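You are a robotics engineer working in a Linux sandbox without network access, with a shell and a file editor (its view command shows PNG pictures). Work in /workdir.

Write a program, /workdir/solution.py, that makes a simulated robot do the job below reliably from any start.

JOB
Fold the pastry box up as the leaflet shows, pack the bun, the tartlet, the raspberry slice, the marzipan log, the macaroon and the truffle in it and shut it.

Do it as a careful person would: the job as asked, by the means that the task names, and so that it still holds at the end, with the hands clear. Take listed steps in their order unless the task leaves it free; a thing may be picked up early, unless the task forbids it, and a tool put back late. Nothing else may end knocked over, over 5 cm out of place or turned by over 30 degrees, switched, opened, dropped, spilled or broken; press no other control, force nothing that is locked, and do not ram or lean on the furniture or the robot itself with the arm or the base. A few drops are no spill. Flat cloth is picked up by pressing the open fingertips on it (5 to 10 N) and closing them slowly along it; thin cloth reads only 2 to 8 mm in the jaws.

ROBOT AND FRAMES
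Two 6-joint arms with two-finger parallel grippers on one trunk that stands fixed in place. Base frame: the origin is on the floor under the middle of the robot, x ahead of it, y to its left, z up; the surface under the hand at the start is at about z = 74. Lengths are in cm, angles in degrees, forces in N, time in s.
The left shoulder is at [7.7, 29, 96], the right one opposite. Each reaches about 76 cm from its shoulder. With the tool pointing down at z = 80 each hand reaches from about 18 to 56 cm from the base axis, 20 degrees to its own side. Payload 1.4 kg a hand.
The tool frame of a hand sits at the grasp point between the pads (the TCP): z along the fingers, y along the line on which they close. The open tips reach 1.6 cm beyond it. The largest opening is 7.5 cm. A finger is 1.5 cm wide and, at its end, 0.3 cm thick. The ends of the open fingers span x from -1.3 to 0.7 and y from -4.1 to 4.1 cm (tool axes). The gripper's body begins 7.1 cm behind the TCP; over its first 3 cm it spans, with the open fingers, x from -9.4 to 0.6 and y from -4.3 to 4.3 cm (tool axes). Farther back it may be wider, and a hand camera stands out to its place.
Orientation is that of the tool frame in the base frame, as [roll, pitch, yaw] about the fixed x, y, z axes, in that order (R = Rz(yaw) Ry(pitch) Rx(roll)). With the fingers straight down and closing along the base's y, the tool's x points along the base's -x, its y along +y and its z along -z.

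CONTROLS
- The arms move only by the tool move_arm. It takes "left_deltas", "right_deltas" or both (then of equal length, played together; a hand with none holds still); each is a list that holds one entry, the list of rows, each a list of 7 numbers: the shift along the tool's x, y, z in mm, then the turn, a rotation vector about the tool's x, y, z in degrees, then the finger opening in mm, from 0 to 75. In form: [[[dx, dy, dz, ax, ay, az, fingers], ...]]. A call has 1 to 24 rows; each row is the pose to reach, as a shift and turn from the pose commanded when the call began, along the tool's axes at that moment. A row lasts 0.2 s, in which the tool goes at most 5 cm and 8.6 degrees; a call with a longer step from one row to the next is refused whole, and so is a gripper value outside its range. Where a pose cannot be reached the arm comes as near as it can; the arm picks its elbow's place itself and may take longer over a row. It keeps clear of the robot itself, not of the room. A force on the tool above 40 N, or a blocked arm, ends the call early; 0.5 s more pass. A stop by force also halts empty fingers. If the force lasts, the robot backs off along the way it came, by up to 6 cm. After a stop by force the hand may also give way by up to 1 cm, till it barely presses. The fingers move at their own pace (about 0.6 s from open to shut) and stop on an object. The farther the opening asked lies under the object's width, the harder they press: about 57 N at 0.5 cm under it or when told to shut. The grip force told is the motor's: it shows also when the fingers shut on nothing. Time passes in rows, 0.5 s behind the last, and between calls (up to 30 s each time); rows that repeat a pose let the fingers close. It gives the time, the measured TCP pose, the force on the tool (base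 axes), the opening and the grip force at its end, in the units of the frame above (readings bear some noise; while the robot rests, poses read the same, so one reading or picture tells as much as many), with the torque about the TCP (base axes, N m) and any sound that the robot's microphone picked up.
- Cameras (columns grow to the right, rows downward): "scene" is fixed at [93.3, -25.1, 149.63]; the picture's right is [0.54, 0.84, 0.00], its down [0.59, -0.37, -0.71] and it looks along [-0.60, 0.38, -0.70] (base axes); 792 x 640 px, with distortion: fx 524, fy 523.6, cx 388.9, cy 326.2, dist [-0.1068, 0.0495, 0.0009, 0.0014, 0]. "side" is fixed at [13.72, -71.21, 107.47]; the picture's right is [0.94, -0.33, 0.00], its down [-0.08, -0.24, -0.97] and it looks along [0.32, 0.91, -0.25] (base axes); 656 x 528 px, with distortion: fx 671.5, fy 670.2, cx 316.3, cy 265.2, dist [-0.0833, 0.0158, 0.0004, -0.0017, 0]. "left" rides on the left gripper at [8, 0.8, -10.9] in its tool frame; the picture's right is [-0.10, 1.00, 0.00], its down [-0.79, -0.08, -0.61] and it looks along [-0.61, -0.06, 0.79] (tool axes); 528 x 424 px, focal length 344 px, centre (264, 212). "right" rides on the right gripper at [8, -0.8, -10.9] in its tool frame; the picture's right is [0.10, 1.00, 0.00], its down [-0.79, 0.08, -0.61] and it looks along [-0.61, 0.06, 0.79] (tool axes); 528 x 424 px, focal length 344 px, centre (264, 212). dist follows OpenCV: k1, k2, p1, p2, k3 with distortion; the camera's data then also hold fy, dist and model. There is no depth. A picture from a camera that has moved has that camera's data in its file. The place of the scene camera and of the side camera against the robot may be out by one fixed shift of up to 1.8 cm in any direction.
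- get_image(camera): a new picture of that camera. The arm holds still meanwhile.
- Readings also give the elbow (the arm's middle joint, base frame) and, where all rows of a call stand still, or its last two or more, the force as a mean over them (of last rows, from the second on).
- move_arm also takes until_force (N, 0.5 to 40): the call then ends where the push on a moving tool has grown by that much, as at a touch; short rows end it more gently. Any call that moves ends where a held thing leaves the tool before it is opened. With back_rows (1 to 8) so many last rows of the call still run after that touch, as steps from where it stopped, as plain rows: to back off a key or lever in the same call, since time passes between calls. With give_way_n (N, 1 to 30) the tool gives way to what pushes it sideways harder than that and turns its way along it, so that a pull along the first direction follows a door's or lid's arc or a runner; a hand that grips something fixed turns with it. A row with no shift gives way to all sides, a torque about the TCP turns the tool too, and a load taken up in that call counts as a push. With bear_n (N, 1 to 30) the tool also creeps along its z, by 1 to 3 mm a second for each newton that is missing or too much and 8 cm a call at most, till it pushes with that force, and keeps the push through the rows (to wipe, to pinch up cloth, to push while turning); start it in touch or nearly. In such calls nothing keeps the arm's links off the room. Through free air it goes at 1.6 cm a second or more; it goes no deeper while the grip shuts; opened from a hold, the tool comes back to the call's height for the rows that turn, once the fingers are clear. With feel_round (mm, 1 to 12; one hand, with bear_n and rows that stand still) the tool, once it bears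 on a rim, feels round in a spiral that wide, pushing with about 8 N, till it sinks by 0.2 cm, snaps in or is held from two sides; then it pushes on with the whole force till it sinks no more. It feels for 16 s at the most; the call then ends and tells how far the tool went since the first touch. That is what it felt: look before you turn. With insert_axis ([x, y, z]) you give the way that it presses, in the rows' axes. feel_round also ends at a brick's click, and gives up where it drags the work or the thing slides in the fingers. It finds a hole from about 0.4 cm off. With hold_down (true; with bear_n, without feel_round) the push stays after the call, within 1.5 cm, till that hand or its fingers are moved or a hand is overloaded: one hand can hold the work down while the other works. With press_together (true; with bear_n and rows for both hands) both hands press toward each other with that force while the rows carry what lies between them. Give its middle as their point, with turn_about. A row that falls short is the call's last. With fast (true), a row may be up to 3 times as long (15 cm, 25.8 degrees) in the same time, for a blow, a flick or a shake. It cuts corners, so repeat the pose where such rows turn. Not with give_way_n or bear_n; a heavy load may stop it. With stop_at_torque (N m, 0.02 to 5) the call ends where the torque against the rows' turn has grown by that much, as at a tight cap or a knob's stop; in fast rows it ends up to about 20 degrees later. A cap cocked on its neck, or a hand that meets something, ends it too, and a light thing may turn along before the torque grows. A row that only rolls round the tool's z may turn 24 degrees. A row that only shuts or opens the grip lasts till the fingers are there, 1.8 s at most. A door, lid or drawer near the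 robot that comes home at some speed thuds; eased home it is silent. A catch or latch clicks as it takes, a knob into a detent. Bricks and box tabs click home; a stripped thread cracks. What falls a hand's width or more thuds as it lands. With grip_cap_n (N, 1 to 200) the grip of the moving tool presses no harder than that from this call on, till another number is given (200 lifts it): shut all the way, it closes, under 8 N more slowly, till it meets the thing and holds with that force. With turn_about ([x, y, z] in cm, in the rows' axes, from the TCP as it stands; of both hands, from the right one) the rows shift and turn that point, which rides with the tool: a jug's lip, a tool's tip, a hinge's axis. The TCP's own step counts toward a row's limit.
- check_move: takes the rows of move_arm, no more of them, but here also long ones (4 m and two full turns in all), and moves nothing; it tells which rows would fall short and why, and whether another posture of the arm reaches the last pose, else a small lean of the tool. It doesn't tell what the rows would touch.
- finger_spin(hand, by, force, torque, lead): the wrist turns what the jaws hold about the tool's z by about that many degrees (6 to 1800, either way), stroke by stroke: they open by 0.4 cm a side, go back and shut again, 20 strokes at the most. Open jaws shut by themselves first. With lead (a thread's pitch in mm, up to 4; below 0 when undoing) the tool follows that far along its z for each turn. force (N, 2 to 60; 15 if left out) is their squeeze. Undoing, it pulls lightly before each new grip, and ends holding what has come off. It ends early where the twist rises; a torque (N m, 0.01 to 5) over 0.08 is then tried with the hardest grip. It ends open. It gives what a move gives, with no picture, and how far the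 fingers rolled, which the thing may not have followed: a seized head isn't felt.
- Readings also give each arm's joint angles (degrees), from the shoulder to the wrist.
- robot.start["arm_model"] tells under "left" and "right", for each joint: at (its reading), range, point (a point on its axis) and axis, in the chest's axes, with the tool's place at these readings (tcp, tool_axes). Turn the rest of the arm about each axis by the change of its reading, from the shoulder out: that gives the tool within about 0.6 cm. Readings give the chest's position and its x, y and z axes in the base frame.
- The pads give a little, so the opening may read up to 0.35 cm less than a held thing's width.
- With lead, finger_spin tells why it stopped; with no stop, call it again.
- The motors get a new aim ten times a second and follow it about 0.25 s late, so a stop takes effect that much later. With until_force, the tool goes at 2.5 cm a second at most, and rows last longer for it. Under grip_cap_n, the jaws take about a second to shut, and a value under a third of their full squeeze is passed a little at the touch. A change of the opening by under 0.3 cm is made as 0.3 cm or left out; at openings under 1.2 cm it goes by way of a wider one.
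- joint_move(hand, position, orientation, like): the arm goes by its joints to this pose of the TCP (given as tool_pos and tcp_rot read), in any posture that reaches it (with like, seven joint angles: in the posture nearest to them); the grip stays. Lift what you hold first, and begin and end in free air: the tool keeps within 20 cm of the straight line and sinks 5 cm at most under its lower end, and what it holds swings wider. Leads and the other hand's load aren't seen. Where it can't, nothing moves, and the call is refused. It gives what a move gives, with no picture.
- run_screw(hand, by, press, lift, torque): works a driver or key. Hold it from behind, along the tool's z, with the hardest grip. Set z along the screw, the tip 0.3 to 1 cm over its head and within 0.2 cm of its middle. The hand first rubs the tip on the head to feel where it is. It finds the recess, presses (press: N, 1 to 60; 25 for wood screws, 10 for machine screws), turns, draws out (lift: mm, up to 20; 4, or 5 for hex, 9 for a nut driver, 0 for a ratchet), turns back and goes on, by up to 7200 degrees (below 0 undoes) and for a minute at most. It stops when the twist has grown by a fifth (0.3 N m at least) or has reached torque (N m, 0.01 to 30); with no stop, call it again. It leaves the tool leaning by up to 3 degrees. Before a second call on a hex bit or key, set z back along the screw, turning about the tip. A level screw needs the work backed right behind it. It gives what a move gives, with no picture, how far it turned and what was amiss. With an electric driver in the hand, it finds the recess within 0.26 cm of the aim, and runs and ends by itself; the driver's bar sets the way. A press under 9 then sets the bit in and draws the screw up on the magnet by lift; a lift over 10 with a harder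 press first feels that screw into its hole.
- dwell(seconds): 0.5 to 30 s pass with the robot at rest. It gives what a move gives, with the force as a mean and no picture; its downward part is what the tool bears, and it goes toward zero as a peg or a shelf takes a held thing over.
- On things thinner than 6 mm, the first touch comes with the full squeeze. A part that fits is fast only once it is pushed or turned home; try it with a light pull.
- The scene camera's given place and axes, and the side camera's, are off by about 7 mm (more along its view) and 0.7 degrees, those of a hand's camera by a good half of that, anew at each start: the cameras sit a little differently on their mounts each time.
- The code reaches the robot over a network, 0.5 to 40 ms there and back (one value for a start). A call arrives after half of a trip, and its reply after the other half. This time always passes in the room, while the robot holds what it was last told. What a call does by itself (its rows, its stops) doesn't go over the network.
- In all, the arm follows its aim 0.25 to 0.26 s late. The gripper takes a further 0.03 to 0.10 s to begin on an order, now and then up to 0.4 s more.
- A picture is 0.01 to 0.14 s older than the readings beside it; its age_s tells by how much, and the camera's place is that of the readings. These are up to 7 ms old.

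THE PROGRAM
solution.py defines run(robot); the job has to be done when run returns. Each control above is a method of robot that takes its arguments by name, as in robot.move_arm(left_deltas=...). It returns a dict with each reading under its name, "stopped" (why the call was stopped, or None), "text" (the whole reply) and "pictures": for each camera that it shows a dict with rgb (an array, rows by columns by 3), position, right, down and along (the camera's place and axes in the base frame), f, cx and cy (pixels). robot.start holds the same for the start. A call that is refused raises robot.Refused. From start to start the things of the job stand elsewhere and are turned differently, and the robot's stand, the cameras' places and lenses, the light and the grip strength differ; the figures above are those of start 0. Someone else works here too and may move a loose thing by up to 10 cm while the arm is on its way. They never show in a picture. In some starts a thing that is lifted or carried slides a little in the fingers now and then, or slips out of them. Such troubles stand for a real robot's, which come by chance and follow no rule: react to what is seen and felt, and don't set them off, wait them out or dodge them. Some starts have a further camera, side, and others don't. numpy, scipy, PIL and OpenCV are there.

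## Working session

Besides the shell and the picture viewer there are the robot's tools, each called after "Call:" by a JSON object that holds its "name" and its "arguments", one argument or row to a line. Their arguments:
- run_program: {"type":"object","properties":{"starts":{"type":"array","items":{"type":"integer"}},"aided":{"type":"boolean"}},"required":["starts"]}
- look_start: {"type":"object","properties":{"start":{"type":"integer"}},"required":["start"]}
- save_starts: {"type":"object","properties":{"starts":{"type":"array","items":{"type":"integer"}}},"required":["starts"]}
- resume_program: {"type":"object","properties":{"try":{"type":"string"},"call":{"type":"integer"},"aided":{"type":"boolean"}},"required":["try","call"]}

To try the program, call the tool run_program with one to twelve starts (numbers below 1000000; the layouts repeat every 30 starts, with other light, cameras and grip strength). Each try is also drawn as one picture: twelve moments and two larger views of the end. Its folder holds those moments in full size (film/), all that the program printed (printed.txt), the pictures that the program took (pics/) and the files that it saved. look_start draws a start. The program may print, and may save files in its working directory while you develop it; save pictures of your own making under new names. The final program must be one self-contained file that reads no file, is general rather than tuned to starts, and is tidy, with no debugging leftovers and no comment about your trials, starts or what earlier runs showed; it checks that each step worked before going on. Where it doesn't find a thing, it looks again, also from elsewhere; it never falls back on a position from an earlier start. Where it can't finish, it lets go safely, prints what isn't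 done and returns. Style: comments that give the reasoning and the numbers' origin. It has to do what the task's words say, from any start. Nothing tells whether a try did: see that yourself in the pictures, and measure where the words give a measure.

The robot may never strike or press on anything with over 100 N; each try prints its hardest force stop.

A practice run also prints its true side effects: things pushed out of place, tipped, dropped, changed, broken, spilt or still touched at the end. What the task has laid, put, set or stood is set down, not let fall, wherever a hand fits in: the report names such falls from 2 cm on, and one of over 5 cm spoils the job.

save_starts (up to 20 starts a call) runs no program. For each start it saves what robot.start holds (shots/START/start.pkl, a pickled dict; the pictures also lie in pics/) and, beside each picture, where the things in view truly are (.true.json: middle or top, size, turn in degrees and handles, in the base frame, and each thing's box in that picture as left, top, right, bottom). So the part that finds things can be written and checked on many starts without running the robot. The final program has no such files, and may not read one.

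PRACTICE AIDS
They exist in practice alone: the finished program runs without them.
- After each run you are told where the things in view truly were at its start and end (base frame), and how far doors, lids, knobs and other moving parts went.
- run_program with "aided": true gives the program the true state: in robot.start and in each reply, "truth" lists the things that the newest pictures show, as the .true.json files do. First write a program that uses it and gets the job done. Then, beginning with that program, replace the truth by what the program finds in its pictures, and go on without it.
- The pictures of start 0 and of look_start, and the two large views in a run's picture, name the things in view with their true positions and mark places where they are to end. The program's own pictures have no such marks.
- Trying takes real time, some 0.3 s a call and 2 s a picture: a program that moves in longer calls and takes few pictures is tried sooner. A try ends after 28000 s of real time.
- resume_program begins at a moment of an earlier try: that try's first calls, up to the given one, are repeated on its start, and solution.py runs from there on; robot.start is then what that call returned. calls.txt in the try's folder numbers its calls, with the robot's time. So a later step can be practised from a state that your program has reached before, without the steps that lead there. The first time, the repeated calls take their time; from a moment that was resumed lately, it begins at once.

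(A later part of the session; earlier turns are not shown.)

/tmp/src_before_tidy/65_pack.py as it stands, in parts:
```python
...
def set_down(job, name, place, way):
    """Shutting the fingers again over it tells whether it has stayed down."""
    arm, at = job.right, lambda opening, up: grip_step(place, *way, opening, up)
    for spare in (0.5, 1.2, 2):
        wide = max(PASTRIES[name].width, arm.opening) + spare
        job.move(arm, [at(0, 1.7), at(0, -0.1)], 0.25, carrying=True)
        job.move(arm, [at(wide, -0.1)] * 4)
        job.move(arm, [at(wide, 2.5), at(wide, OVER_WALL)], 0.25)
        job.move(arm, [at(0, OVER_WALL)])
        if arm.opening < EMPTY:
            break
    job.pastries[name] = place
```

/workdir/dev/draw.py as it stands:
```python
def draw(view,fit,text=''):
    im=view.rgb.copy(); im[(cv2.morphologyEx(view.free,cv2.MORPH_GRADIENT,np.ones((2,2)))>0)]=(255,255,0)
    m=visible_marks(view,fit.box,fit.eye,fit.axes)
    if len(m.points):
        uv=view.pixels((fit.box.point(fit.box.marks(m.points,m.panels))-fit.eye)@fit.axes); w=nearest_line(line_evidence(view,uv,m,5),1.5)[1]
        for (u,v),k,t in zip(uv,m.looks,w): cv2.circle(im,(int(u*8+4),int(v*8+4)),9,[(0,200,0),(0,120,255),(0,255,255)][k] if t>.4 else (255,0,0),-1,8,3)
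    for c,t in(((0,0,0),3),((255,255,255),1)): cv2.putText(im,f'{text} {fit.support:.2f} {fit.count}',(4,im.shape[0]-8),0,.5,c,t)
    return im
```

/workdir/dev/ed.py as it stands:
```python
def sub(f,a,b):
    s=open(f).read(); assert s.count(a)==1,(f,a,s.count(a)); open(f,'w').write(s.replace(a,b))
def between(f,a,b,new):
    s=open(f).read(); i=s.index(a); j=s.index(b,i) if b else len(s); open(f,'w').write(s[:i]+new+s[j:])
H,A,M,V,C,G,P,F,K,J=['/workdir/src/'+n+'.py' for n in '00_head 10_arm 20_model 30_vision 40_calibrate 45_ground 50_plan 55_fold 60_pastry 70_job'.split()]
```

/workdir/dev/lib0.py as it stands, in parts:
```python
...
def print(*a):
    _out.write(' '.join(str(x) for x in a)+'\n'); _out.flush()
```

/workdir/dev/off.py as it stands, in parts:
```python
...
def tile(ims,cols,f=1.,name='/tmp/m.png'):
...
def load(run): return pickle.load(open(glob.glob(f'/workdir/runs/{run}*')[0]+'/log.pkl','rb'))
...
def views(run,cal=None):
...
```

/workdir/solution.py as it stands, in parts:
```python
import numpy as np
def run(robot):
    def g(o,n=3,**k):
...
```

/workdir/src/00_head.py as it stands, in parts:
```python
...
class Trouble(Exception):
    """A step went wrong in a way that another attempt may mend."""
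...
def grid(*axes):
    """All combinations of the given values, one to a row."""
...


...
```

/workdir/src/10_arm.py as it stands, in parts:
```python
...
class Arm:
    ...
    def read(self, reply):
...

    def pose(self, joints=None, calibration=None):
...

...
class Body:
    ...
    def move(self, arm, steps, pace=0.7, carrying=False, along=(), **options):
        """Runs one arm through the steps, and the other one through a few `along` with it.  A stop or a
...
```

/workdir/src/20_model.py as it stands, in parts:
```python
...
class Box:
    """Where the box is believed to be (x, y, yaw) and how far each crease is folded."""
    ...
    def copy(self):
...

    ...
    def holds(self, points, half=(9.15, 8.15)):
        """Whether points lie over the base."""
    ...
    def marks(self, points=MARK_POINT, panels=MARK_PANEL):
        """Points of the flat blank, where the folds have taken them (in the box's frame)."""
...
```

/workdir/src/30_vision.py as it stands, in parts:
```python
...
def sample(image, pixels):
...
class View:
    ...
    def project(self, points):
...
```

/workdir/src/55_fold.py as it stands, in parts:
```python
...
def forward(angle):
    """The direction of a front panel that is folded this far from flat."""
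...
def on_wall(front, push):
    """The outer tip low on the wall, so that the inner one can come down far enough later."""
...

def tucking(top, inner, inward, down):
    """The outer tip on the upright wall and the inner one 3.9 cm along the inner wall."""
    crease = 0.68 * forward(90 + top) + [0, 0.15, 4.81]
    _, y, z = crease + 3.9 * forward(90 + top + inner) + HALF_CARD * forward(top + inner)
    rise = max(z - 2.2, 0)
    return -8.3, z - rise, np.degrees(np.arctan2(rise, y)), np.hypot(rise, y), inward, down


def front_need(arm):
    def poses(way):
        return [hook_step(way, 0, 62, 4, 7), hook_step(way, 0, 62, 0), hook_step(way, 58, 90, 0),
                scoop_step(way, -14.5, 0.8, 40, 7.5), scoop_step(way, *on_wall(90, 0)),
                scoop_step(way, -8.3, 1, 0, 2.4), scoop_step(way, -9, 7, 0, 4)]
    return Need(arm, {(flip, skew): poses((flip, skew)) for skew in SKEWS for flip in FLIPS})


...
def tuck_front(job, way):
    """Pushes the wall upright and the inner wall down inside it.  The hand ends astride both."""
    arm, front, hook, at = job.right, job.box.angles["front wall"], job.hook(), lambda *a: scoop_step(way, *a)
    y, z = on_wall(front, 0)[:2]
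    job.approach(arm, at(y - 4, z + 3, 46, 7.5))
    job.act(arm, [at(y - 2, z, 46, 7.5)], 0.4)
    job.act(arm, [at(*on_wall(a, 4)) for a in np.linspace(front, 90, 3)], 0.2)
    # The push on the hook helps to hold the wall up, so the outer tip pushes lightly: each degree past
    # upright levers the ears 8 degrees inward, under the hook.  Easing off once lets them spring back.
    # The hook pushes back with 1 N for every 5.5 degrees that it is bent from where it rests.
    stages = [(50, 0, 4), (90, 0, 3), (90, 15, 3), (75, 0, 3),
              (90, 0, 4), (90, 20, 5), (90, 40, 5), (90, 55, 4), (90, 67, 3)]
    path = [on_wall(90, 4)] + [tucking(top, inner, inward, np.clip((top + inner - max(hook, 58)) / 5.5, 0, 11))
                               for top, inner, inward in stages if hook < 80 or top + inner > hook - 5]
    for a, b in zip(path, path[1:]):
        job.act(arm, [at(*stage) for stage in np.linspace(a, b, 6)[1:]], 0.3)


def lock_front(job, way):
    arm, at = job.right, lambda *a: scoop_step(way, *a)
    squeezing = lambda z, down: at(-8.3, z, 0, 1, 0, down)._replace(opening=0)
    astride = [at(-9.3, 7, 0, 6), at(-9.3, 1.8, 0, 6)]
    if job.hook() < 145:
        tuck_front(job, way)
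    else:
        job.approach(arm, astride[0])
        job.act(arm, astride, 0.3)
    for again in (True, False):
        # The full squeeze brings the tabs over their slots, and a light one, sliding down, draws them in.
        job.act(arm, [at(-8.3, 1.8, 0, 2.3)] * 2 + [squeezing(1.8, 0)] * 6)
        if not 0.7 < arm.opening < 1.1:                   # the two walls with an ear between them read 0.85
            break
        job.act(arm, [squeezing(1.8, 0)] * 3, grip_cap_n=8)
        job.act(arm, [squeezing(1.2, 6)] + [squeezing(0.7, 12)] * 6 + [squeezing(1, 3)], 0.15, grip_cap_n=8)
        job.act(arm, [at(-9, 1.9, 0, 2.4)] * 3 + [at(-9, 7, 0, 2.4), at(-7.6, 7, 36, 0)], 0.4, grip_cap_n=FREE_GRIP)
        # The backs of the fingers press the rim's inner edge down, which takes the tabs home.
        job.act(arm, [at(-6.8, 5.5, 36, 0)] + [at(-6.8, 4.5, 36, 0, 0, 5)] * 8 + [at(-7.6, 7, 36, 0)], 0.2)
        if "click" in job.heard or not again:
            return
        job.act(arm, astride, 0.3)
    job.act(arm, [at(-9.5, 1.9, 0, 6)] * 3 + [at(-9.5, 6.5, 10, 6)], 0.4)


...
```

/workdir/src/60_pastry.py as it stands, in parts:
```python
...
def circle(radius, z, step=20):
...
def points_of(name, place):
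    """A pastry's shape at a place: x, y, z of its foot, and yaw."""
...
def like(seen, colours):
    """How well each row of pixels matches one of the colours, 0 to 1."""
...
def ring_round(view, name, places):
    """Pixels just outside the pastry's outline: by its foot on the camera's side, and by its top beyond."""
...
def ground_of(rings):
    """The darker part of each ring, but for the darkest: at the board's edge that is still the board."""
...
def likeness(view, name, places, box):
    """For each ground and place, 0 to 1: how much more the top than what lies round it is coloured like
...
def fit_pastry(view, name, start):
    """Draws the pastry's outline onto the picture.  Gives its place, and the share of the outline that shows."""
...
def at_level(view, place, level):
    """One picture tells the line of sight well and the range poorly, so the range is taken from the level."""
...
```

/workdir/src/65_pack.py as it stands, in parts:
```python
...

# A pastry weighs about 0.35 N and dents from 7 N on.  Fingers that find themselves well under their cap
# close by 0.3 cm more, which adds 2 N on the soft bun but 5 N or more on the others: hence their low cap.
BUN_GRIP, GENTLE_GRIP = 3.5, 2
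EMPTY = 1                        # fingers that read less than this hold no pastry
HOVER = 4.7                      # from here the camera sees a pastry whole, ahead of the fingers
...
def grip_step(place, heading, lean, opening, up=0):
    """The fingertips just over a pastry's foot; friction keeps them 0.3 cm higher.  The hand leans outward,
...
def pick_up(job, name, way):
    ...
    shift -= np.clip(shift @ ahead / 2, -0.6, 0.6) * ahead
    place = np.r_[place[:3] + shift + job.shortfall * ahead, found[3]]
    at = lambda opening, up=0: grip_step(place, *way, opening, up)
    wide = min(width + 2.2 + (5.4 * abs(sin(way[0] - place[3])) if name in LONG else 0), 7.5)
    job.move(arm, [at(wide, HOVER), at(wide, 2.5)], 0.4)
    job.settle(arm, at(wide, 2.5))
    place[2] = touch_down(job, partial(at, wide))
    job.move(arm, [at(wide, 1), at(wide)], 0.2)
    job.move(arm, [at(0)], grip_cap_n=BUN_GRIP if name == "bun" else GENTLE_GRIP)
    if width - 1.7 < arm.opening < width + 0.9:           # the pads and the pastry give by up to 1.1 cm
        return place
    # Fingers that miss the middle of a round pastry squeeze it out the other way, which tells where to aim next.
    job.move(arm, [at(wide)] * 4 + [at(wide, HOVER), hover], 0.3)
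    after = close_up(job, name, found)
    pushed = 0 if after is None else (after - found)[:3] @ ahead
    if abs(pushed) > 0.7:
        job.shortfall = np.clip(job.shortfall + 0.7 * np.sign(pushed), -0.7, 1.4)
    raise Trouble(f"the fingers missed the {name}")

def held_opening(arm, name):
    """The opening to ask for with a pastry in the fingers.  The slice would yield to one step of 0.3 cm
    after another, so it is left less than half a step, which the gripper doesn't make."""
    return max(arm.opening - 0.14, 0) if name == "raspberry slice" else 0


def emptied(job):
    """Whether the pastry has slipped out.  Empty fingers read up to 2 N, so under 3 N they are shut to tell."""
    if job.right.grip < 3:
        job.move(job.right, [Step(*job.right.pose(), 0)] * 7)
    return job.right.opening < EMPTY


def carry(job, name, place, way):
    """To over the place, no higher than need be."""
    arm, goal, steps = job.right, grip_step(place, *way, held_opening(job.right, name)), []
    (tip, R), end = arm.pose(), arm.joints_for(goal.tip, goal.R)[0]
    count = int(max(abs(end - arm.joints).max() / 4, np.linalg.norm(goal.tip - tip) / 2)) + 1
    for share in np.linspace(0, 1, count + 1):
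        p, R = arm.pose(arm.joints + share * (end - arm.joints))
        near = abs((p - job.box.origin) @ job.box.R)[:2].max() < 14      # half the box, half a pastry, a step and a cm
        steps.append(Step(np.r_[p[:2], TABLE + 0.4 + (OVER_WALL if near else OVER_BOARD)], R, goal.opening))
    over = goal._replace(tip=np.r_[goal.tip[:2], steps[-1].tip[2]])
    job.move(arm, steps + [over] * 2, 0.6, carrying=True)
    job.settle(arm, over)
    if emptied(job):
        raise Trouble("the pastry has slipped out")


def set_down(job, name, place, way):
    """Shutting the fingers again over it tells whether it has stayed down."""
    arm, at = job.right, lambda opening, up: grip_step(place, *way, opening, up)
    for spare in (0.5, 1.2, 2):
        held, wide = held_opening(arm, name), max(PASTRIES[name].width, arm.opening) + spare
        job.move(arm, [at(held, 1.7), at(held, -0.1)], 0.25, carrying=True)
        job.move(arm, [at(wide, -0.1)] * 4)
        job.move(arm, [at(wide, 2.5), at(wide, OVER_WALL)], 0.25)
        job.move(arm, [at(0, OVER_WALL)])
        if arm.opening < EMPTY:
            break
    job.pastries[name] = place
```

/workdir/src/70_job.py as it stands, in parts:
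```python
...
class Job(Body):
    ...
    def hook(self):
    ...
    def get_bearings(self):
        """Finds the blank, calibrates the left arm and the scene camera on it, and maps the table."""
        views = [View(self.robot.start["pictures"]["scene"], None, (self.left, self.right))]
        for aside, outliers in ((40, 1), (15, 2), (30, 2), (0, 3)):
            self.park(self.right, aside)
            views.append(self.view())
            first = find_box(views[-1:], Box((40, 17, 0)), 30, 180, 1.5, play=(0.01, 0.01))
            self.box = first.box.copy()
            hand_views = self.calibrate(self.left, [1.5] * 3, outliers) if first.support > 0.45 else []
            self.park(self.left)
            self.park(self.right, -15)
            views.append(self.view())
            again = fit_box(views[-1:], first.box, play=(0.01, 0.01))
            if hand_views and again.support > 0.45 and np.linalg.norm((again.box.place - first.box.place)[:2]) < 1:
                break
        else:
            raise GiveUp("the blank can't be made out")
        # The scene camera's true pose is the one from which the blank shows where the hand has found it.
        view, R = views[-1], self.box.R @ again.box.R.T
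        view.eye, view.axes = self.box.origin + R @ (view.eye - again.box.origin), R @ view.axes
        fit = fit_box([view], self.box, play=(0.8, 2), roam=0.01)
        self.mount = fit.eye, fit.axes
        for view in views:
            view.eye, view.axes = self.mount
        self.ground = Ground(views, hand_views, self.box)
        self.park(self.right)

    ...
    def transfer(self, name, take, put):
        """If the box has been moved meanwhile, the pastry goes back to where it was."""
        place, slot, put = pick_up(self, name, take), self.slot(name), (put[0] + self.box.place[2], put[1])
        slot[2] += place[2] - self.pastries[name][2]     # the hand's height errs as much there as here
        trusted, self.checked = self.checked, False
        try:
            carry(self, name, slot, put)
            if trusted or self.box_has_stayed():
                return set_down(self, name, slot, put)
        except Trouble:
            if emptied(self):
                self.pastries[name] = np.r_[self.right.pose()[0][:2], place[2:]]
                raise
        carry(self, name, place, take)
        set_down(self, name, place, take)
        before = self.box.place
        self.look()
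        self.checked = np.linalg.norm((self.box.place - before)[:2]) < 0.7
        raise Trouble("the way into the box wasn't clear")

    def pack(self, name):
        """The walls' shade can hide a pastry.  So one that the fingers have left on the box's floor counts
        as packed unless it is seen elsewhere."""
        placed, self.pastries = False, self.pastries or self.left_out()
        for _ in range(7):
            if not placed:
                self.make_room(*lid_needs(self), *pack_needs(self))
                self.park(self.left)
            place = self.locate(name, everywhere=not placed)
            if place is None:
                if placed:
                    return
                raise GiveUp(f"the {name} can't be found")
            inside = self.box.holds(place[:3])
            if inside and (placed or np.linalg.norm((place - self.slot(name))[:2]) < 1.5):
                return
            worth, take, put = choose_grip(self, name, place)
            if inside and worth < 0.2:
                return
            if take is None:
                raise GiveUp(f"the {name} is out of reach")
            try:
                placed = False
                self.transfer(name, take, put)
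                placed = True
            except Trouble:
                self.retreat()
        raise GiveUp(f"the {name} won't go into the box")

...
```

```bash
cd /workdir && cat > /tmp/e1.py <<'EOF'
exec(open('/workdir/dev/ed.py').read())
between(F,'def tucking(','def front_need(','''def tucking(bend, along, inward, down, low):
    """The outer tip `low` on the upright wall, and the inner one `along` the inner wall of a hook that
    is bent this far."""
    crease = 0.68 * forward(90 + min(bend, 90)) + [0, 0.15, 4.81]
    _, y, z = crease + along * forward(90 + bend) + HALF_CARD * forward(bend)
    rise = max(z - low, 0)
    return -8.3, z - rise, np.degrees(np.arctan2(rise, y)), np.hypot(rise, y), inward, down


''')
between(F,'    # The push on the hook helps to hold the wall up','def lock_front(','''    # The push on the hook helps to hold the wall up, so the outer tip pushes lightly: each degree past
    # upright levers the ears 8 degrees inward, under the hook.  Easing off once lets them spring back;
    # the wall leans out meanwhile, so the inner tip keeps well up from the inner wall's end.
    rest = np.clip(hook, 58, 95)
    stages = [(rest - 8, 3.6, 4 + (rest - 58) / 8), (rest + 32, 3.6, 3), (rest + 47, 3.6, 3),
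              (rest + 17, 3.2, 3), (rest + 32, 3.4, 4), (rest + 52, 3.6, 5)]
    stages += [stage for stage in ((130, 3.9, 5), (145, 3.9, 4), (157, 3.9, 3)) if stage[0] > rest + 57]
    before = on_wall(90, 4)
    for bend, along, inward in stages:
        down = np.clip((bend - max(hook, 58)) / 5.5, 0, 11)     # the hook pushes back with 1 N for every 5.5 degrees
        after = tucking(bend, along, inward, down, 2.2 + (bend < rest) * (rest - 58) / 25)
        job.act(arm, [at(*pose) for pose in np.linspace(before, after, 6)[1:]], 0.3)
        if along < 3.9 and arm.grip > 10:                 # the hook's back gives 5 N at most
            raise Trouble("the fingertip has slipped past the inner wall's end")
        before = after


''')
PK='/workdir/src/65_pack.py'
between(PK,'# A pastry weighs about','EMPTY = 1','''# A pastry weighs about 0.35 N and dents from 7 N on.  Fingers that find themselves well under their cap
# close by 0.3 cm more, which adds 2 N on the soft bun, 5 N on most others and more on the slice's flat sides.
GRIPS = {**dict.fromkeys(PASTRIES, 2), "bun": 3.5, "raspberry slice": 1}
''')
sub(PK,'''    job.move(arm, [at(0)], grip_cap_n=BUN_GRIP if name == "bun" else GENTLE_GRIP)
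''','''    job.move(arm, [at(0)], grip_cap_n=GRIPS[name])
    for _ in range(5):                                    # under the lowest cap they may halt at the first touch
        if GRIPS[name] > 1 or arm.opening < width - 0.15:
            break
        job.move(arm, [at(width + 0.6)] * 3)
        job.move(arm, [at(0)], grip_cap_n=GRIPS[name])
''')
between(PK,'def held_opening(','def emptied(','')
sub(PK,'grip_step(place, *way, held_opening(job.right, name)), []','grip_step(place, *way, 0), []')
sub(PK,'''        held, wide = held_opening(arm, name), max(PASTRIES[name].width, arm.opening) + spare
        job.move(arm, [at(held, 1.7), at(held, -0.1)], 0.25, carrying=True)''','''        wide = max(PASTRIES[name].width, arm.opening) + spare
        job.move(arm, [at(0, 1.7), at(0, -0.1)], 0.25, carrying=True)''')
EOF
python /tmp/e1.py && cat src/10_arm.py | sed -n 130,276p && cat dev/x16.py
```

```text
    def strain(self, step):
        """How far a step's force puts the command from the hand.  At about 1 the arm counts as blocked."""
        (p, R), (p0, R0) = self.command(step), self.command(step._replace(force=None))
        return max(np.linalg.norm(p - p0) / 15, np.linalg.norm(turn_vector(R @ R0.T)) / 28)

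    def nearest_joints(self, tip, R, shifts=(0,)):
        """Joint angles within range for a pose, if need be leaning otherwise or shifted outward.  High up, a hand
        that leans inward has to come more upright, and so has one that leans outward near the platform."""
        if self.margin(tip, R) < 1:
            out, changes = unit((tip - self.foot) * [1, 1, 0]), grid(shifts, range(-30, 46, 2))
            tips, turns = tip + changes[:, :1] * out, rotations(np.cross(out, UP), changes[:, 1]) @ R
            best = (np.minimum(self.margin(tips, turns), 2) - abs(changes) @ [0.15, 0.05]).argmax()
            tip, R = tips[best], turns[best]
        low, high = self.limits()
        return np.clip(self.joints_for(tip, R)[0], low + 1, high - 1)

    def command(self, step):
        """The TCP pose to ask for.  The joints are springs, so a force is had by aiming each joint
        beyond its place by the torque that the force needs there."""
        if step.force is None or not step.force.any():
            return self.tcp_pose(self.nearest_joints(step.tip, step.R))
        q = self.joints_for(step.tip, step.R)[0]
        _, _, axes, points = chain(self.foot + self.calibration[6:9], q + self.calibration[:6])
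        at = step.tip if step.at is None else step.at
        torque = np.cross(axes, at - np.array(points)) @ step.force / 100
        return self.tcp_pose(q + np.degrees(torque / STIFFNESS))

    def tcp_pose(self, q):
        tip, R = chain(self.foot, np.clip(q, RANGE[0] + 0.5, RANGE[1] - 0.5))[:2]
        return tip - R @ TCP_TO_TIP, R

    def rows(self, commands, pace):
        """Commands (place, axes, opening) cut into rows; a pace of 1 is just under the limit of 5 cm and
        8.6 degrees a row.  Bringing the rows within the joints' range may make them longer again."""
        def cut(commands, pace):
            p0, R0 = self.aim
            for p, R, opening in commands:
                change = turn_vector(R0.T @ R)
                count = int(max(np.linalg.norm(p - p0) / 4.7, np.linalg.norm(change) / 8.2) / pace) + 1
                yield from ((p0 + (p - p0) * share, R0 @ turn(change, share), opening)
                            for share in np.arange(1, count + 1) / count)
                p0, R0 = p, R

        in_range = lambda p, R: self.tcp_pose(solve_chain(self.foot, p + R @ TCP_TO_TIP, R)[0])
        return list(cut([(*in_range(p, R), opening) for p, R, opening in cut(commands, pace)], 1.03))

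    def deltas(self, rows):
        p0, R0 = self.aim
        return [np.r_[10 * R0.T @ (p - p0), turn_vector(R0.T @ R), np.clip(10 * opening, 0, 75)].tolist()
                for p, R, opening in rows]


class Body:
    """Both arms, and the calls that move them."""

    def __init__(self, robot):
        self.robot = robot
        self.left, self.right = Arm("left", robot.start), Arm("right", robot.start)
        self.heard = ""

    def take(self, reply):
        self.left.read(reply)
        self.right.read(reply)
        self.heard += reply["text"]
        return reply

    def stopped(self, moving, before):
        """A stop sets both arms' commands to where the hands were at that moment."""
        for arm in (self.left, self.right):
            arm.aim, arm.sure = arm.read_pose if arm is moving else before[arm], False

    def move(self, arm, steps, pace=0.7, carrying=False, along=(), **options):
        """Runs one arm through the steps, and the other one through a few `along` with it.  A stop or a
        pose out of reach is Trouble.  The robot also stops when card merely slides between the fingers;
        that counts only while `carrying`."""
        other = self.right if arm is self.left else self.left
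        plans = {a: a.rows([(*a.command(step), step.opening) for step in todo], pace)
                 for a, todo in ((arm, steps), (other, along)) if todo}
        kept = plans[other][-1][:2] if along else other.aim
        for _ in range(8):
            while plans[arm]:
                count, before = min(len(plans[arm]), 24), {a: a.read_pose for a in (arm, other)}
                parts = {a: (rows + rows[-1:] * count)[:count] for a, rows in plans.items()}
                deltas = {a.side + "_deltas": [a.deltas(rows)] for a, rows in parts.items()}
                try:
                    reply = self.take(self.robot.move_arm(**deltas, **options))
                except self.robot.Refused as refusal:
                    raise Trouble(refusal)
                for a, rows in parts.items():
                    a.aim, a.aim_opening = rows[-1][:2], rows[-1][2]
                if reply["stopped"]:
                    break
                if "out of reach" in reply["text"]:
                    arm.aim, arm.sure = arm.read_pose, False
                    raise Trouble(f"the {arm.side} hand fell short of a pose")
                plans = {arm: plans[arm][24:]}
            else:
                return
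            self.stopped(arm, before)
            slipped = re.search(r"in row (\d+).*left the tool", reply["stopped"])
            if carrying or not slipped:
                break
            again = other.rows([(*kept, other.aim_opening)], 1)
            rest = plans[arm][int(slipped[1]) - 1:]
            plans = {arm: arm.rows(rest + rest[-1:] * (len(again) - len(rest)), 1), other: again}
        raise Trouble(reply["stopped"])

    def anchor(self, arm):
        """Moves are counted from the last command, which a stop leaves known to half a centimetre only.
        A joint move names its pose outright, and so makes it exact again.  Only in free air."""
        place, R = arm.aim
        pose = dict(position=place.tolist(), orientation=Rotation.from_matrix(R).as_euler("xyz", degrees=True).tolist())
        try:
            reply = self.take(self.robot.joint_move(hand=arm.side, like=arm.posture, **pose))
            arm.sure = not reply["stopped"]
        except self.robot.Refused:
            arm.aim = arm.read_pose

    def settle(self, arm, step):
        """Friction leaves the wrist joints up to 2 degrees short.  Aiming as far beyond brings them
        home, and the same friction then keeps them there."""
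        goal = arm.joints_for(step.tip, step.R)[0]
        if np.linalg.norm(arm.pose()[0] - step.tip) > 0.25 or abs(goal - arm.joints).max() > 1:
            beyond = Step(*arm.pose(goal + np.clip(goal - arm.joints, -3, 3)), step.opening)
            self.move(arm, [beyond] * 3 + [step])

    def wait(self, seconds):
        before = {arm: arm.read_pose for arm in (self.left, self.right)}
        reply = self.take(self.robot.dwell(seconds=seconds))
        if reply["stopped"]:
            self.stopped(None, before)
            raise Trouble(reply["stopped"])

    def travel(self, arm, goal, height, **options):
        """To a pose by way of a safe height over the table.  The wrist joints go straight to their
        new angles, so that the last one unwinds the way that it can."""
        over = lambda tip, R: arm.nearest_joints(np.r_[tip[:2], max(tip[2], TABLE + height)], R, range(0, 12, 2))
        q0, q1 = over(*arm.pose()), over(goal.tip, goal.R)
        count = int(max(np.abs(q1 - q0).max() / 5.5, np.linalg.norm(goal.tip - arm.pose()[0]) / 3.5)) + 1
        steps = [Step(*arm.pose(q0), arm.aim_opening)]
        if not arm.sure:
            self.move(arm, steps)
            self.anchor(arm)
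        steps += [Step(*arm.pose(over(*arm.pose(q))), goal.opening) for q in np.linspace(q0, q1, count + 1)[1:]]
        self.move(arm, steps + [goal], pace=1, **options)


def main(job):
    r=job.robot; arm=job.right; r.verbose=False; tip,R=arm.pose(); S='raspberry slice'; c0=np.array(r.T[S]['centre']); h=unit(-R[:,0]*[1,1,0])
    rng=np.random.default_rng(1)
    for i in range(22):
        c=np.array(r.T[S]['centre']); off=(0,.8,-.8)[i%3]; p=tip+(c-c0)*[1,1,0]+off*h+.15*UP; at=lambda o,up=0,d=0,a=0: Step(p+up*UP+d*np.array([-.3,1,0]),turn(UP,a)@R,o)
        job.move(arm,[at(5.4,1.2),at(rng.uniform(4.8,5.6))],0.3,grip_cap_n=200); job.move(arm,[at(0)],grip_cap_n=1); out=['%.2f/%.1f'%(arm.opening,arm.grip)]
        if i>=14 and 2.97<arm.opening<3.13: job.move(arm,[at(0)]*2,grip_cap_n=4); out.append('step %.2f/%.1f'%(arm.opening,arm.grip))
        try:
            for steps in ([at(0,3.5),at(0,3.5,8,25),at(0,3.5,0,-25),at(0,3.5,8,25)],[at(0,3.5,0,-25),at(0,3.5),at(0,2)]):
                job.move(arm,steps,0.6,carrying=True,grip_cap_n=1); out.append('%.2f/%.1f t%d h%.1f'%(arm.opening,arm.grip,r.T[S]['tilt'],arm.pose()[0][2]-r.T[S]['centre'][2]))
            job.move(arm,[at(0,0)]*2,0.25,carrying=True); out.append('%.2f/%.1f'%(arm.opening,arm.grip))
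        except Trouble as e: out.append(str(e)[:60])
        say('>> X',off,*out); job.move(arm,[Step(*arm.pose(),5.4)]*3,grip_cap_n=200)
        if r.T[S]['tilt']>20 or abs(np.array(r.T[S]['centre'])-c0).max()>4: break
```

```bash
cd /workdir && grep -n "def holds" -A6 src/20_model.py && cat > /tmp/e2.py <<'EOF'
exec(open('/workdir/dev/ed.py').read())
PK='/workdir/src/65_pack.py'
sub(PK,'''        job.move(arm, [at(width + 0.6)] * 3)
''','''        job.move(arm, [at(arm.opening + 0.7)] * 3)
''')
sub(PK,'''def carry(job, name, place, way):''','''def bear(job, steps, pace):
    """Moves a pastry.  One that has slid in the fingers hangs lower, so it goes on only if no wall lies ahead."""
    for last in (False, False, True):
        try:
            return job.move(job.right, steps, pace, carrying=True)
        except Trouble as reason:
            wall_ahead = job.box.holds(job.right.pose()[0]) != job.box.holds(steps[-1].tip)
            if last or wall_ahead or "left the tool" not in str(reason) or emptied(job):
                raise
            steps, pace = steps[-1:] * 2, 0.25


def carry(job, place, way):''')
sub(PK,'''    job.move(arm, steps + [over] * 2, 0.6, carrying=True)''','''    bear(job, steps + [over] * 2, 0.6)''')
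sub(PK,'''        job.move(arm, [at(0, 1.7), at(0, -0.1)], 0.25, carrying=True)''','''        bear(job, [at(0, 1.7), at(0, -0.1)], 0.25)''')
sub(J,'carry(self, name, slot, put)','carry(self, slot, put)')
sub(J,'carry(self, name, place, take)','carry(self, place, take)')
sub(J,'''            if place is None:
                if placed:
                    return
''','''            if place is None:
                if placed or name in self.pastries and self.box.holds(self.pastries[name][:3]):
                    return
''')
sub(J,'''        """The walls' shade can hide a pastry.  So one that the fingers have left on the box's floor counts
        as packed unless it is seen elsewhere."""''','''        """The walls' shade can hide a pastry.  So one that has left the fingers over the box's floor counts
        as packed unless it is seen elsewhere."""''')
sub(J,'first.support > 0.45','first.support > 0.33')
sub(J,'again.support > 0.45','again.support > 0.33')
EOF
python /tmp/e2.py; cat dev/t74.py; cat > dev/t80.py <<'EOF'
exec(open('/workdir/dev/off.py').read())
run='116_start4034'; log=load(run); M=pickle.load(open(f'runs/{run}/marks.pkl','rb')); D=pickle.loads(M['back'][1]); box=Box(*D['box']); T=log[-1][5]; off=D['offset']; print(off)
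bun=np.r_[np.array(T['bun']['centre'][:2])+off[:2],74.8]; ims=[]; name='bun'
for n,c,v,b,arm in views(run):
    if n not in (661,663,682,684): continue
    near=np.r_[bun,0]+grid(*[np.linspace(-2,2,17)]*2,[0],[0]); odds=likeness(v,name,near,box); g,k=np.unravel_index(odds.argmax(),odds.shape); p=near[k]
    place,shown=fit_pastry(v,name,at_level(v,p,LEVELS[g]))
    ring=sample(v.colours,ring_round(v,name,p[None])); ro=ground_of(ring); cast=((ro-GROUNDS[g])*[1,.4,.4])[:,None]
    sk=[sample(v.colours,v.project(p[None,None,:3]+pp[None])) for pp,_ in PASTRIES[name].patches]
    print(n,'odds',odds.max(1).round(2),'at',(p[:2]-bun[:2]).round(1),'shown %.2f'%shown,'ground',ro.round(2),'crust',np.median(sk[0]-cast,1).round(2),like(sk[0]-cast,CRUST).round(2),like(ring-cast,CRUST[:1]).round(2),'icing',np.median(sk[1]-cast,1).round(2),like(sk[1]-cast,ICING).round(2))
    print(np.round(sk[0]-cast,2)[0].T)
    uv=v.project(bun[None]+UP)[0].astype(int); im=v.picture['rgb'].copy()
    for q in v.project(points_of(name,place)): cv2.circle(im,tuple(q.astype(int)),0,(0,255,0),1)
    for q in ring_round(v,name,p[None])[0]: cv2.circle(im,tuple(q.astype(int)),0,(0,0,255),1)
    im=np.pad(im,((80,80),(80,80),(0,0)))[uv[1]:uv[1]+160,uv[0]:uv[0]+160]; ims.append(cv2.resize(im,None,fx=2,fy=2))
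tile(ims,4,1)
EOF
python dev/t80.py
```

```text
131:    def holds(self, points, half=(9.15, 8.15)):
132-        """Whether points lie over the base."""
133-        return (abs((points - self.origin) @ self.R)[..., :2] < half).all(-1)
134-
135-    def step(self, step):
136-        """A step given in the box's frame, in the base frame."""
137-        turned = lambda v: None if v is None else self.R @ v
# support of the first scene fit, and the colour step at the blank's outline
exec(open('/workdir/dev/off.py').read())
def step_of(v,fit):
    m=visible_marks(v,fit.box,fit.eye,fit.axes); uv=v.pixels((fit.box.point(fit.box.marks(m.points,m.panels))-fit.eye)@fit.axes); o=m.looks==OUTLINE
    s=lambda k: sample(v.tan,(uv+k*m.normals)[None])[0][o]
    return np.median(s(-2)-s(2)),np.median(s(-4)),np.median(s(4))
for n,c,v,b,arm in views(sys.argv[1]):
    if c=='scene':
        f=find_box([v],Box((40,17,0)),30,180,1.5,play=(0.01,0.01)); g=fit_box([v],f.box,play=(0.8,2),roam=0.01)
        print(n,'sup %.2f n%d'%(f.support,f.count),(f.box.place-b.place).round(1),'free %.2f'%g.support,np.round(step_of(v,f),2))
    elif n<40:
        f=fit_box([v],b,blurs=FAR_BLURS,play=(1,3)); print(n,c,'sup %.2f n%d'%(f.support,f.count),np.round(step_of(v,f),2))
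[ 0.63  0.18 -0.14]
661 odds [0.14 0.02 0.  ] at [-0.2 -0.8] shown 1.00 ground [[4.08 0.28 0.48]] crust [[0.53 0.33 0.59]] [0.47] [0.22] icing [[1.21 0.03 0.  ]] [0.27]
[[0.63 0.54 0.68 0.54 0.46 0.35 0.53 0.67 0.86 0.5  0.72 0.54 0.52 0.46 0.25 0.12 0.28 0.41 0.7  0.88]
 [0.37 0.37 0.27 0.32 0.32 0.4  0.36 0.33 0.32 0.43 0.3  0.33 0.33 0.33 0.34 0.32 0.28 0.35 0.32 0.28]
 [0.7  0.62 0.42 0.7  0.72 0.59 0.48 0.6  0.49 0.53 0.65 0.77 0.72 0.72 0.53 0.42 0.43 0.5  0.62 0.58]]
663 odds [0.18 0.01 0.  ] at [-0.5 -0.2] shown 1.00 ground [[4.01 0.28 0.43]] crust [[0.53 0.32 0.59]] [0.45] [0.21] icing [[1.21 0.04 0.03]] [0.36]
[[ 0.96  0.65  0.46  0.53  0.42  0.32  0.57  0.53  0.67  0.66  0.82  0.51  0.5   0.46 -0.12 -0.1   0.33  0.59  0.86  0.66]
 [ 0.18  0.32  0.37  0.31  0.33  0.38  0.32  0.37  0.37  0.35  0.26  0.3   0.33  0.26  0.35  0.29  0.26  0.32  0.27  0.35]
 [ 0.22  0.54  0.66  0.77  0.89  0.84  0.67  0.7   0.7   0.72  0.56  0.48  0.58  0.47  0.29  0.31  0.46  0.59  0.48  0.61]]
682 odds [0.2  0.01 0.  ] at [-0.5 -0.8] shown 1.00 ground [[4.06 0.28 0.4 ]] crust [[0.55 0.33 0.62]] [0.51] [0.21] icing [[1.2  0.04 0.03]] [0.35]
[[0.7  0.63 0.48 0.52 0.55 0.49 0.68 0.66 0.5  0.4  0.31 0.59 0.64 0.6  0.31 0.23 0.36 0.54 0.75 0.96]
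 [0.36 0.35 0.36 0.33 0.31 0.34 0.31 0.37 0.31 0.28 0.33 0.29 0.29 0.3  0.36 0.4  0.37 0.33 0.31 0.24]
 [0.56 0.69 0.63 0.7  0.66 0.75 0.64 0.61 0.37 0.47 0.54 0.56 0.56 0.56 0.86 0.94 0.85 0.75 0.59 0.34]]
684 odds [0.14 0.01 0.  ] at [0.2 0.2] shown 1.00 ground [[4.16 0.28 0.47]] crust [[0.5  0.31 0.51]] [0.48] [0.24] icing [[1.16 0.06 0.02]] [0.25]
[[ 0.61  0.49  0.62  0.5   0.55  1.08  0.47  0.6   0.4  -0.05 -0.12 -0.05  0.48  0.47  0.32  0.55  0.6   0.48  0.77  0.94]
 [ 0.38  0.42  0.3   0.33  0.32  0.06  0.35  0.37  0.3   0.28  0.25  0.29  0.24  0.34  0.38  0.31  0.31  0.35  0.33  0.26]
 [ 0.55  0.48  0.52  0.68  0.66  0.05  0.47  0.72  0.41  0.44  0.4   0.41  0.5   0.62  0.85  0.62  0.63  0.46  0.58  0.45]]
```

View /tmp/m.png

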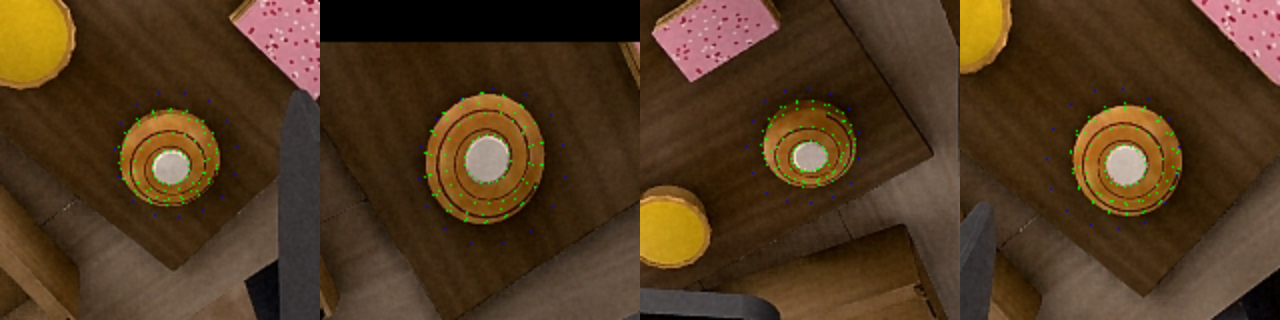

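```bash
cd /workdir && grep -l "find_pastries\|candidates(" dev/*.py | xargs ls -lt | head; cat dev/off.py; grep -n "colours" -B1 -A3 src/30_vision.py | head -60; ls runs | awk -F_ '{print $1}' | uniq -c | tail -32 | tr '\n' ' '
```

```text
-rw-r--r-- 1 agent agent  864 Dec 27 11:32 dev/t79.py
-rw-r--r-- 1 agent agent 1368 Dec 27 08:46 dev/x20.py
-rw-r--r-- 1 agent agent 1035 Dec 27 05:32 dev/t56.py
-rw-r--r-- 1 agent agent 1781 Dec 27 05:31 dev/t55.py
-rw-r--r-- 1 agent agent 1218 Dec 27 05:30 dev/t54.py
-rw-r--r-- 1 agent agent  931 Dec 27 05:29 dev/t52.py
-rw-r--r-- 1 agent agent 1424 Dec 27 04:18 dev/t50.py
-rw-r--r-- 1 agent agent 2389 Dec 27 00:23 dev/pdata.py
-rw-r--r-- 1 agent agent  820 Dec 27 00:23 dev/t32.py
-rw-r--r-- 1 agent agent  893 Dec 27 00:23 dev/t29.py
# offline: real modules + helpers
import sys,glob,json,pickle,time,os
exec(''.join(open(f).read() for f in sorted(glob.glob('/workdir/src/*.py'))))
np.set_printoptions(precision=2, suppress=True, linewidth=170)
if os.path.exists('/tmp/m.png'): os.remove('/tmp/m.png')
def start(s): return pickle.load(open(f'/workdir/shots/{s}/start.pkl','rb'))
def truths(s):
    T={}
    for f in glob.glob(f'/workdir/shots/{s}/pics/*.true.json'):
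        for t in json.load(open(f))['things']: T[t['name']]=t
    return T
def tile(ims,cols,f=1.,name='/tmp/m.png'):
    H=max(i.shape[0] for i in ims); W=max(i.shape[1] for i in ims); ims=[np.pad(i,((0,H-i.shape[0]),(0,W-i.shape[1]),(0,0))) for i in ims]
    ims=[cv2.resize(i,None,fx=f,fy=f,interpolation=cv2.INTER_AREA) for i in ims]; ims+=[ims[0]*0]*(-len(ims)%cols)
    cv2.imwrite(name,np.vstack([np.hstack(ims[i:i+cols]) for i in range(0,len(ims),cols)])[...,::-1])
exec(open('/workdir/dev/draw.py').read())
def load(run): return pickle.load(open(glob.glob(f'/workdir/runs/{run}*')[0]+'/log.pkl','rb'))
def tbox(T):
    t=T['pastry box']; b=Box((*t['centre'][:2],t['yaw']))
    for n in NAMES[1:]: b.angles[n]=T.get('pastry box '+n,{}).get('now',0.)
    return b
def views(run,cal=None):
    "yield n,camera,view,true box,arm"
    log=load(run); s=int(glob.glob(f'/workdir/runs/{run}*')[0].split('start')[-1])%30; st=start(s); A={h:Arm(h,st) for h in('left','right')}
    for n,name,k,rep,state,T in log:
        if name=='get_image':
            c=k['camera']; arm=A.get(c)
            if arm: arm.calibration=(state['cal'] if cal is None else log[cal][4]['cal'])[c=='right']
            if n==log[0][0]: continue
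            yield n,c,View(rep['pictures'][c],arm,[a for a in A.values() if a is not arm]),(tbox(T) if 'pastry box' in T else None),arm
        elif 'left_tool_pos' in rep:
            for a in A.values(): a.read(rep)
31-        smooth = cv2.GaussianBlur(image, (0, 0), 0.9)
32:        # The cameras deepen dark colours, each by its own amount; adding some grey evens that out.
33-        red, green, blue = np.moveaxis(np.log(smooth + 26), -1, 0)
34:        self.colours = np.dstack([(red + green + blue) / 3, red - green, green - blue])
35-        # log(red / blue) ignores light and shade; card stands about 0.27 above the table in it.
36-        self.tan = np.log(smooth[..., 0] / smooth[..., 2])
37-        self.light = np.log(cv2.GaussianBlur(image.mean(2), (0, 0), 0.6))
      1 092       1 093       1 094       1 095      12 096       1 097      12 098      12 099      12 100       6 101       1 102       1 103       1 104       1 105       1 106       1 107       1 108       1 109       1 110       1 111       1 112       1 113      12 114      12 115       8 116       2 117       1 118       1 119       1 120       1 121       1 122       1 123 
```

```bash
cd /workdir && cat dev/t55.py; cat dev/pdata.py; ls -la dev/*.pkl /tmp/*.pkl 2>/dev/null | head; for r in runs/09[689]* runs/1*; do [ -f $r/log.pkl ] && echo -n "$(basename $r) "; done; ls shots | wc -l; du -sh runs
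```

```text
exec(open('/workdir/dev/off.py').read())
src=open('/workdir/src/60_pastry.py').read()
f=src[src.index('def fit_pastry'):src.index('def at_level')].replace('fit_pastry','fit_free').replace('[0.7, 0.7, 0.5, 10]','[3,3,3.,10]'); exec(f)
rows=[]
for d in sorted(sum([glob.glob(f'/workdir/runs/{a}_*') for a in sys.argv[1:]],[])):
    run=d.split('/')[-1]
    if not os.path.exists(d+'/log.pkl'): continue
    log=load(run); E={e[0]:e for e in log}
    picks=[e[0] for e in log if e[1]=='move_arm' and e[2].get('grip_cap_n',99)<6 and 'right_deltas' in e[2] and e[2]['right_deltas'][0][-1][6]==0]
    if not picks: continue
    pic={max(k for k in E if k<n and E[k][1]=='get_image'):n for n in picks}
    for n,c,v,tb,arm in views(run):
        if n in pic:
            p=pic[n]; a=Arm('right',E[p-1][3]); a.calibration=arm.calibration; tip,R=a.pose()
            T0,T1=E[p-1][5],E[p][5]
            name=min((k for k in PASTRIES if k in T0),key=lambda k:np.linalg.norm(np.array(T0[k]['centre'][:2])-tip[:2]))
            h=unit(-R[:,0]*[1,1,0]); t=T0[name]; true=np.r_[t['centre'][:2],t['foot_top_z'][0],t['yaw']]
            box=Box(E[n][4]['place'],E[n][4]['angles'])
            o=candidates(v,name,spots_in_view(v,true,3.5,box),box)
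            if not o: continue
            sure,_,f=max(o,key=lambda o:o[0]); g,sh=fit_free(v,name,f); g,sh=fit_free(v,name,g)
            d1=np.array(T1[name]['centre'])-t['centre']
            raw=a.read_pose[0]+a.read_pose[1]@TCP_TO_TIP
            print(run[-4:],p,name[:4],'reach %.0f lean %.0f'%(np.linalg.norm((tip-a.foot)[:2]),np.degrees(np.arcsin(R[:,2]@h))),'push %.1f'%(d1@h),'freez %.2f'%(g[2]-f[2]),'tip-found %.1f'%((tip-f[:3])@h),'z %.2f raw %.2f'%(tip[2]-f[2],raw[2]-f[2]),'o %.2f'%E[p][3]['right_opening'],flush=True)
    del log,E
# pastry pictures with truth -> /tmp/pd/TAG.pkl : (tag, picture, eye, axes, free, box place, angles, {name: place}, visible)
exec(open('/workdir/dev/t22.py').read().split("if __name__")[0])
os.makedirs('/tmp/pd',exist_ok=True); N=0
def add(tag,v,b,T,boxes=None):
    global N
    P={}
    for n in PASTRIES:
        if n not in T: continue
        t=np.r_[T[n]['centre'][:2],T[n]['foot_top_z'][0],T[n]['yaw']]
        if t[2]<75.2: P[n]=t
    vis={n:t for n,t in P.items() if sample(v.free,v.project(t[:3]+circle(PASTRIES[n].width/2+.8,1.2))[None]).min()>.9 and (t[:3]-v.eye)@v.axes[:,2]>5}
    if b is not None and b.angles['left side']>45:
        vis={n:t for n,t in vis.items() if np.isinf(np.where((h:=ray_hits((v.eye-b.origin)@b.R,(t[:3]+circle(1.5,1.9,60)-b.origin)@b.R,*placements(b.angles)))<1,h,np.inf)).all()}
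    if not vis: return
    pic=dict(v.picture)
    if boxes is not None:
        d=[]
        for n in vis:
            if n in boxes:
                u=v.project(points_of(n,P[n])); bx=np.array(boxes[n]).reshape(2,2)
                if abs((bx[1]-bx[0])-(u.max(0)-u.min(0))).max()<8: d.append(bx.mean(0)-.5-(u.max(0)+u.min(0))/2)
        if not d: return
        d=np.median(d,0); pic['cx']+=d[0]; pic['cy']+=d[1]; vis={n:t for n,t in vis.items() if n in boxes}
    else:
        d=[(p-P[n])[:2] for n in vis for p in [find_pastries(v,P[n],3,b).get(n)] if p is not None and np.linalg.norm((p-P[n])[:2])<2.5]
        if d: add.shift=np.median(d,0)
        P={n:t+np.r_[add.shift,0,0] for n,t in P.items()}
    pickle.dump((tag,pic,v.eye,v.axes,np.packbits(v.free>.5),b.place,dict(b.angles),P,list(vis)),open(f'/tmp/pd/{tag}.pkl','wb')); N+=1
add.shift=np.zeros(2)
for run in sys.argv[1:]:
  if run=='starts':
    for s in [*range(30),*range(100,140)]:
        st=start(s); A=[Arm(h,st) for h in('left','right')]; T=truths(s); b=tbox(T)
        B=lambda c:{t['name']:t['box'] for t in json.load(open(f'/workdir/shots/{s}/pics/000_{c}.true.json'))['things'] if 'box' in t}
        add(f's{s}r',View(st['pictures']['right'],A[1],A[:1]),b,T,B('right')); add(f's{s}s',View(st['pictures']['scene'],None,A),b,T,B('scene'))
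  else:
    S={e[0]:e[4] for e in load(run)}
    for n,c,v,b,arm,T in pviews(run):
        if c=='right' and arm.opening>7 and S[n] and S[n]['angles']['back wall']>20: add(f'{run.split("start")[-1]}:{n}',v,Box(S[n]['place'],S[n]['angles']),T)
print(N)
-rw-r--r-- 1 agent agent 91823326 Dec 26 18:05 /tmp/cal1.pkl
-rw-r--r-- 1 agent agent  2210815 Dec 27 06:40 /tmp/edge_066_start3.pkl
-rw-r--r-- 1 agent agent  2040765 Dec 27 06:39 /tmp/edge_073_start34.pkl
-rw-r--r-- 1 agent agent  2210815 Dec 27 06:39 /tmp/edge_073_start41.pkl
-rw-r--r-- 1 agent agent  2210815 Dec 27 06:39 /tmp/edge_073_start43.pkl
-rw-r--r-- 1 agent agent  2210815 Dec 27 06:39 /tmp/edge_073_start48.pkl
-rw-r--r-- 1 agent agent  2210815 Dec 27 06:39 /tmp/edge_073_start54.pkl
-rw-r--r-- 1 agent agent  2210815 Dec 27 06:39 /tmp/edge_073_start56.pkl
-rw-r--r-- 1 agent agent  2210815 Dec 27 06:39 /tmp/edge_073_start58.pkl
-rw-r--r-- 1 agent agent  2210815 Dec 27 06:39 /tmp/edge_073_start59.pkl
096_start2010 096_start2012 096_start2014 096_start2016 096_start2017 096_start2018 096_start2019 096_start2021 096_start2022 096_start2023 096_start2024 096_start2025 098_start2012 098_start2014 098_start2018 098_start2019 098_start2026 098_start2027 098_start2028 098_start2030 098_start2032 098_start2033 098_start2036 098_start2039 099_start2012 099_start2014 099_start2018 099_start2019 099_start2026 099_start2027 099_start2028 099_start2030 099_start2032 099_start2033 099_start2036 099_start2039 101_start3004 101_start3006 101_start3012 101_start3017 101_start3019 101_start3027 102_start3017 103_start3006 104_start3012 105_start2014 106_start3017 107_start3006 108_start3012 109_start2014 110_start3017 111_start3006 112_start3012 113_start2014 116_start4022 116_start4027 116_start4034 116_start4035 116_start4036 116_start4037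 116_start4038 116_start4039 118_start4022 119_start4022 120_start4022 121_start4022 122_start4022 123_start4022 70
20G	runs
```

```bash
cd /workdir && ls /tmp/pd 2>/dev/null | wc -l; cat > dev/t81.py <<'EOF'
# dataset of right-hand pastry views from aided runs -> /tmp/pq/*.pkl
exec(open('/workdir/dev/off.py').read())
os.makedirs('/tmp/pq',exist_ok=True)
for d in sorted(sum([glob.glob(f'/workdir/runs/{a}_*') for a in sys.argv[1:]],[])):
    run=d.split('/')[-1]
    try: M=pickle.load(open(f'{d}/marks.pkl','rb')); D=pickle.loads(M['back'][1])
    except Exception: continue
    log=load(run); E={e[0]:e for e in log}; off=np.array(D['offset']); k=0; ks=0
    for n,c,v,b,arm in views(run):
        if n<=M['back'][0] or c=='left' or not E[n][4]: continue
        if c=='scene':
            v.eye,v.axes=D['extra']['mount']; ks+=1
            if ks>1: continue
        elif arm.opening<7: continue
        T=E[n][5]; P={a:np.r_[T[a]['centre'][:2]+off[:2],T[a]['foot_top_z'][0],T[a]['yaw']] for a in PASTRIES if a in T}
        if c=='right':
            k+=1
            if k not in (1,2,3,6,9,13,17): continue
        pickle.dump((f'{run}:{n}{c[0]}',v.picture,v.eye,v.axes,np.packbits(v.free>.5),E[n][4]['place'],E[n][4]['angles'],P),open(f'/tmp/pq/{run}_{n}.pkl','wb'))
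    del log,E
EOF
nohup python dev/t81.py 096 099 101 116 > /tmp/t81.log 2>&1 &
cat > dev/x30.py <<'EOF'
def main(job):
    stages(job,'front','front')
EOF
python dev/wrapl.py; python dev/dups.py; cat dev/build2.py; python dev/build2.py x30 116_start4035:338
```

```text
215
dups []
unused ['HOOKS', 'half_planes', 'run']
# build2.py exp run:call ... : several resumes in one file, chosen by the clock
import sys,glob,pickle,base64
src=''.join(open(f).read() for f in sorted(glob.glob('/workdir/src/*.py')))
R={}
for a in sys.argv[2:]:
    run,n=a.split(':'); d=glob.glob(f'/workdir/runs/{run}*')[0]; M=pickle.load(open(d+'/marks.pkl','rb')); log=pickle.load(open(d+'/log.pkl','rb'))
    if not n.isdigit(): n,b=M[n]
    else:
        n=int(n); D=pickle.loads(max([m for m in M.values() if m[0]<=n],key=lambda m:m[0])[1])
        st=[e for e in log if e[0]==n+1][0][4]; D['T']=[e for e in log if e[0]==n][0][5]; D['box']=(st['place'],st['angles']); D['arms']=st['arms']; b=pickle.dumps(D)
    rep=[e for e in log if e[0]<=n and 'left_tool_pos' in e[3]][-1]
    R[tuple(rep[3]['left_tool_pos'])+tuple(rep[3]['right_tool_pos'])]=(n,base64.b64encode(b).decode()); print('resume',d.split('/')[-1],n,rep[0],[e[1] for e in log if e[0]==n])
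code=src+open('/workdir/dev/wrap.py').read()+open('/workdir/dev/xlib.py').read()+f'\nRESUMES={R!r}\n'+'''
_run=run
def run(robot):
    global RESUME
    p=np.r_[robot.start['left_tool_pos'],robot.start['right_tool_pos']]; RESUME=RESUMES[min(RESUMES,key=lambda k:abs(p-k).sum())]; _run(robot)
'''+open(f'/workdir/dev/{sys.argv[1]}.py').read()
compile(code,'s','exec'); open('/workdir/solution.py','w').write(code)
resume 116_start4035 338 337 ['get_image']
```

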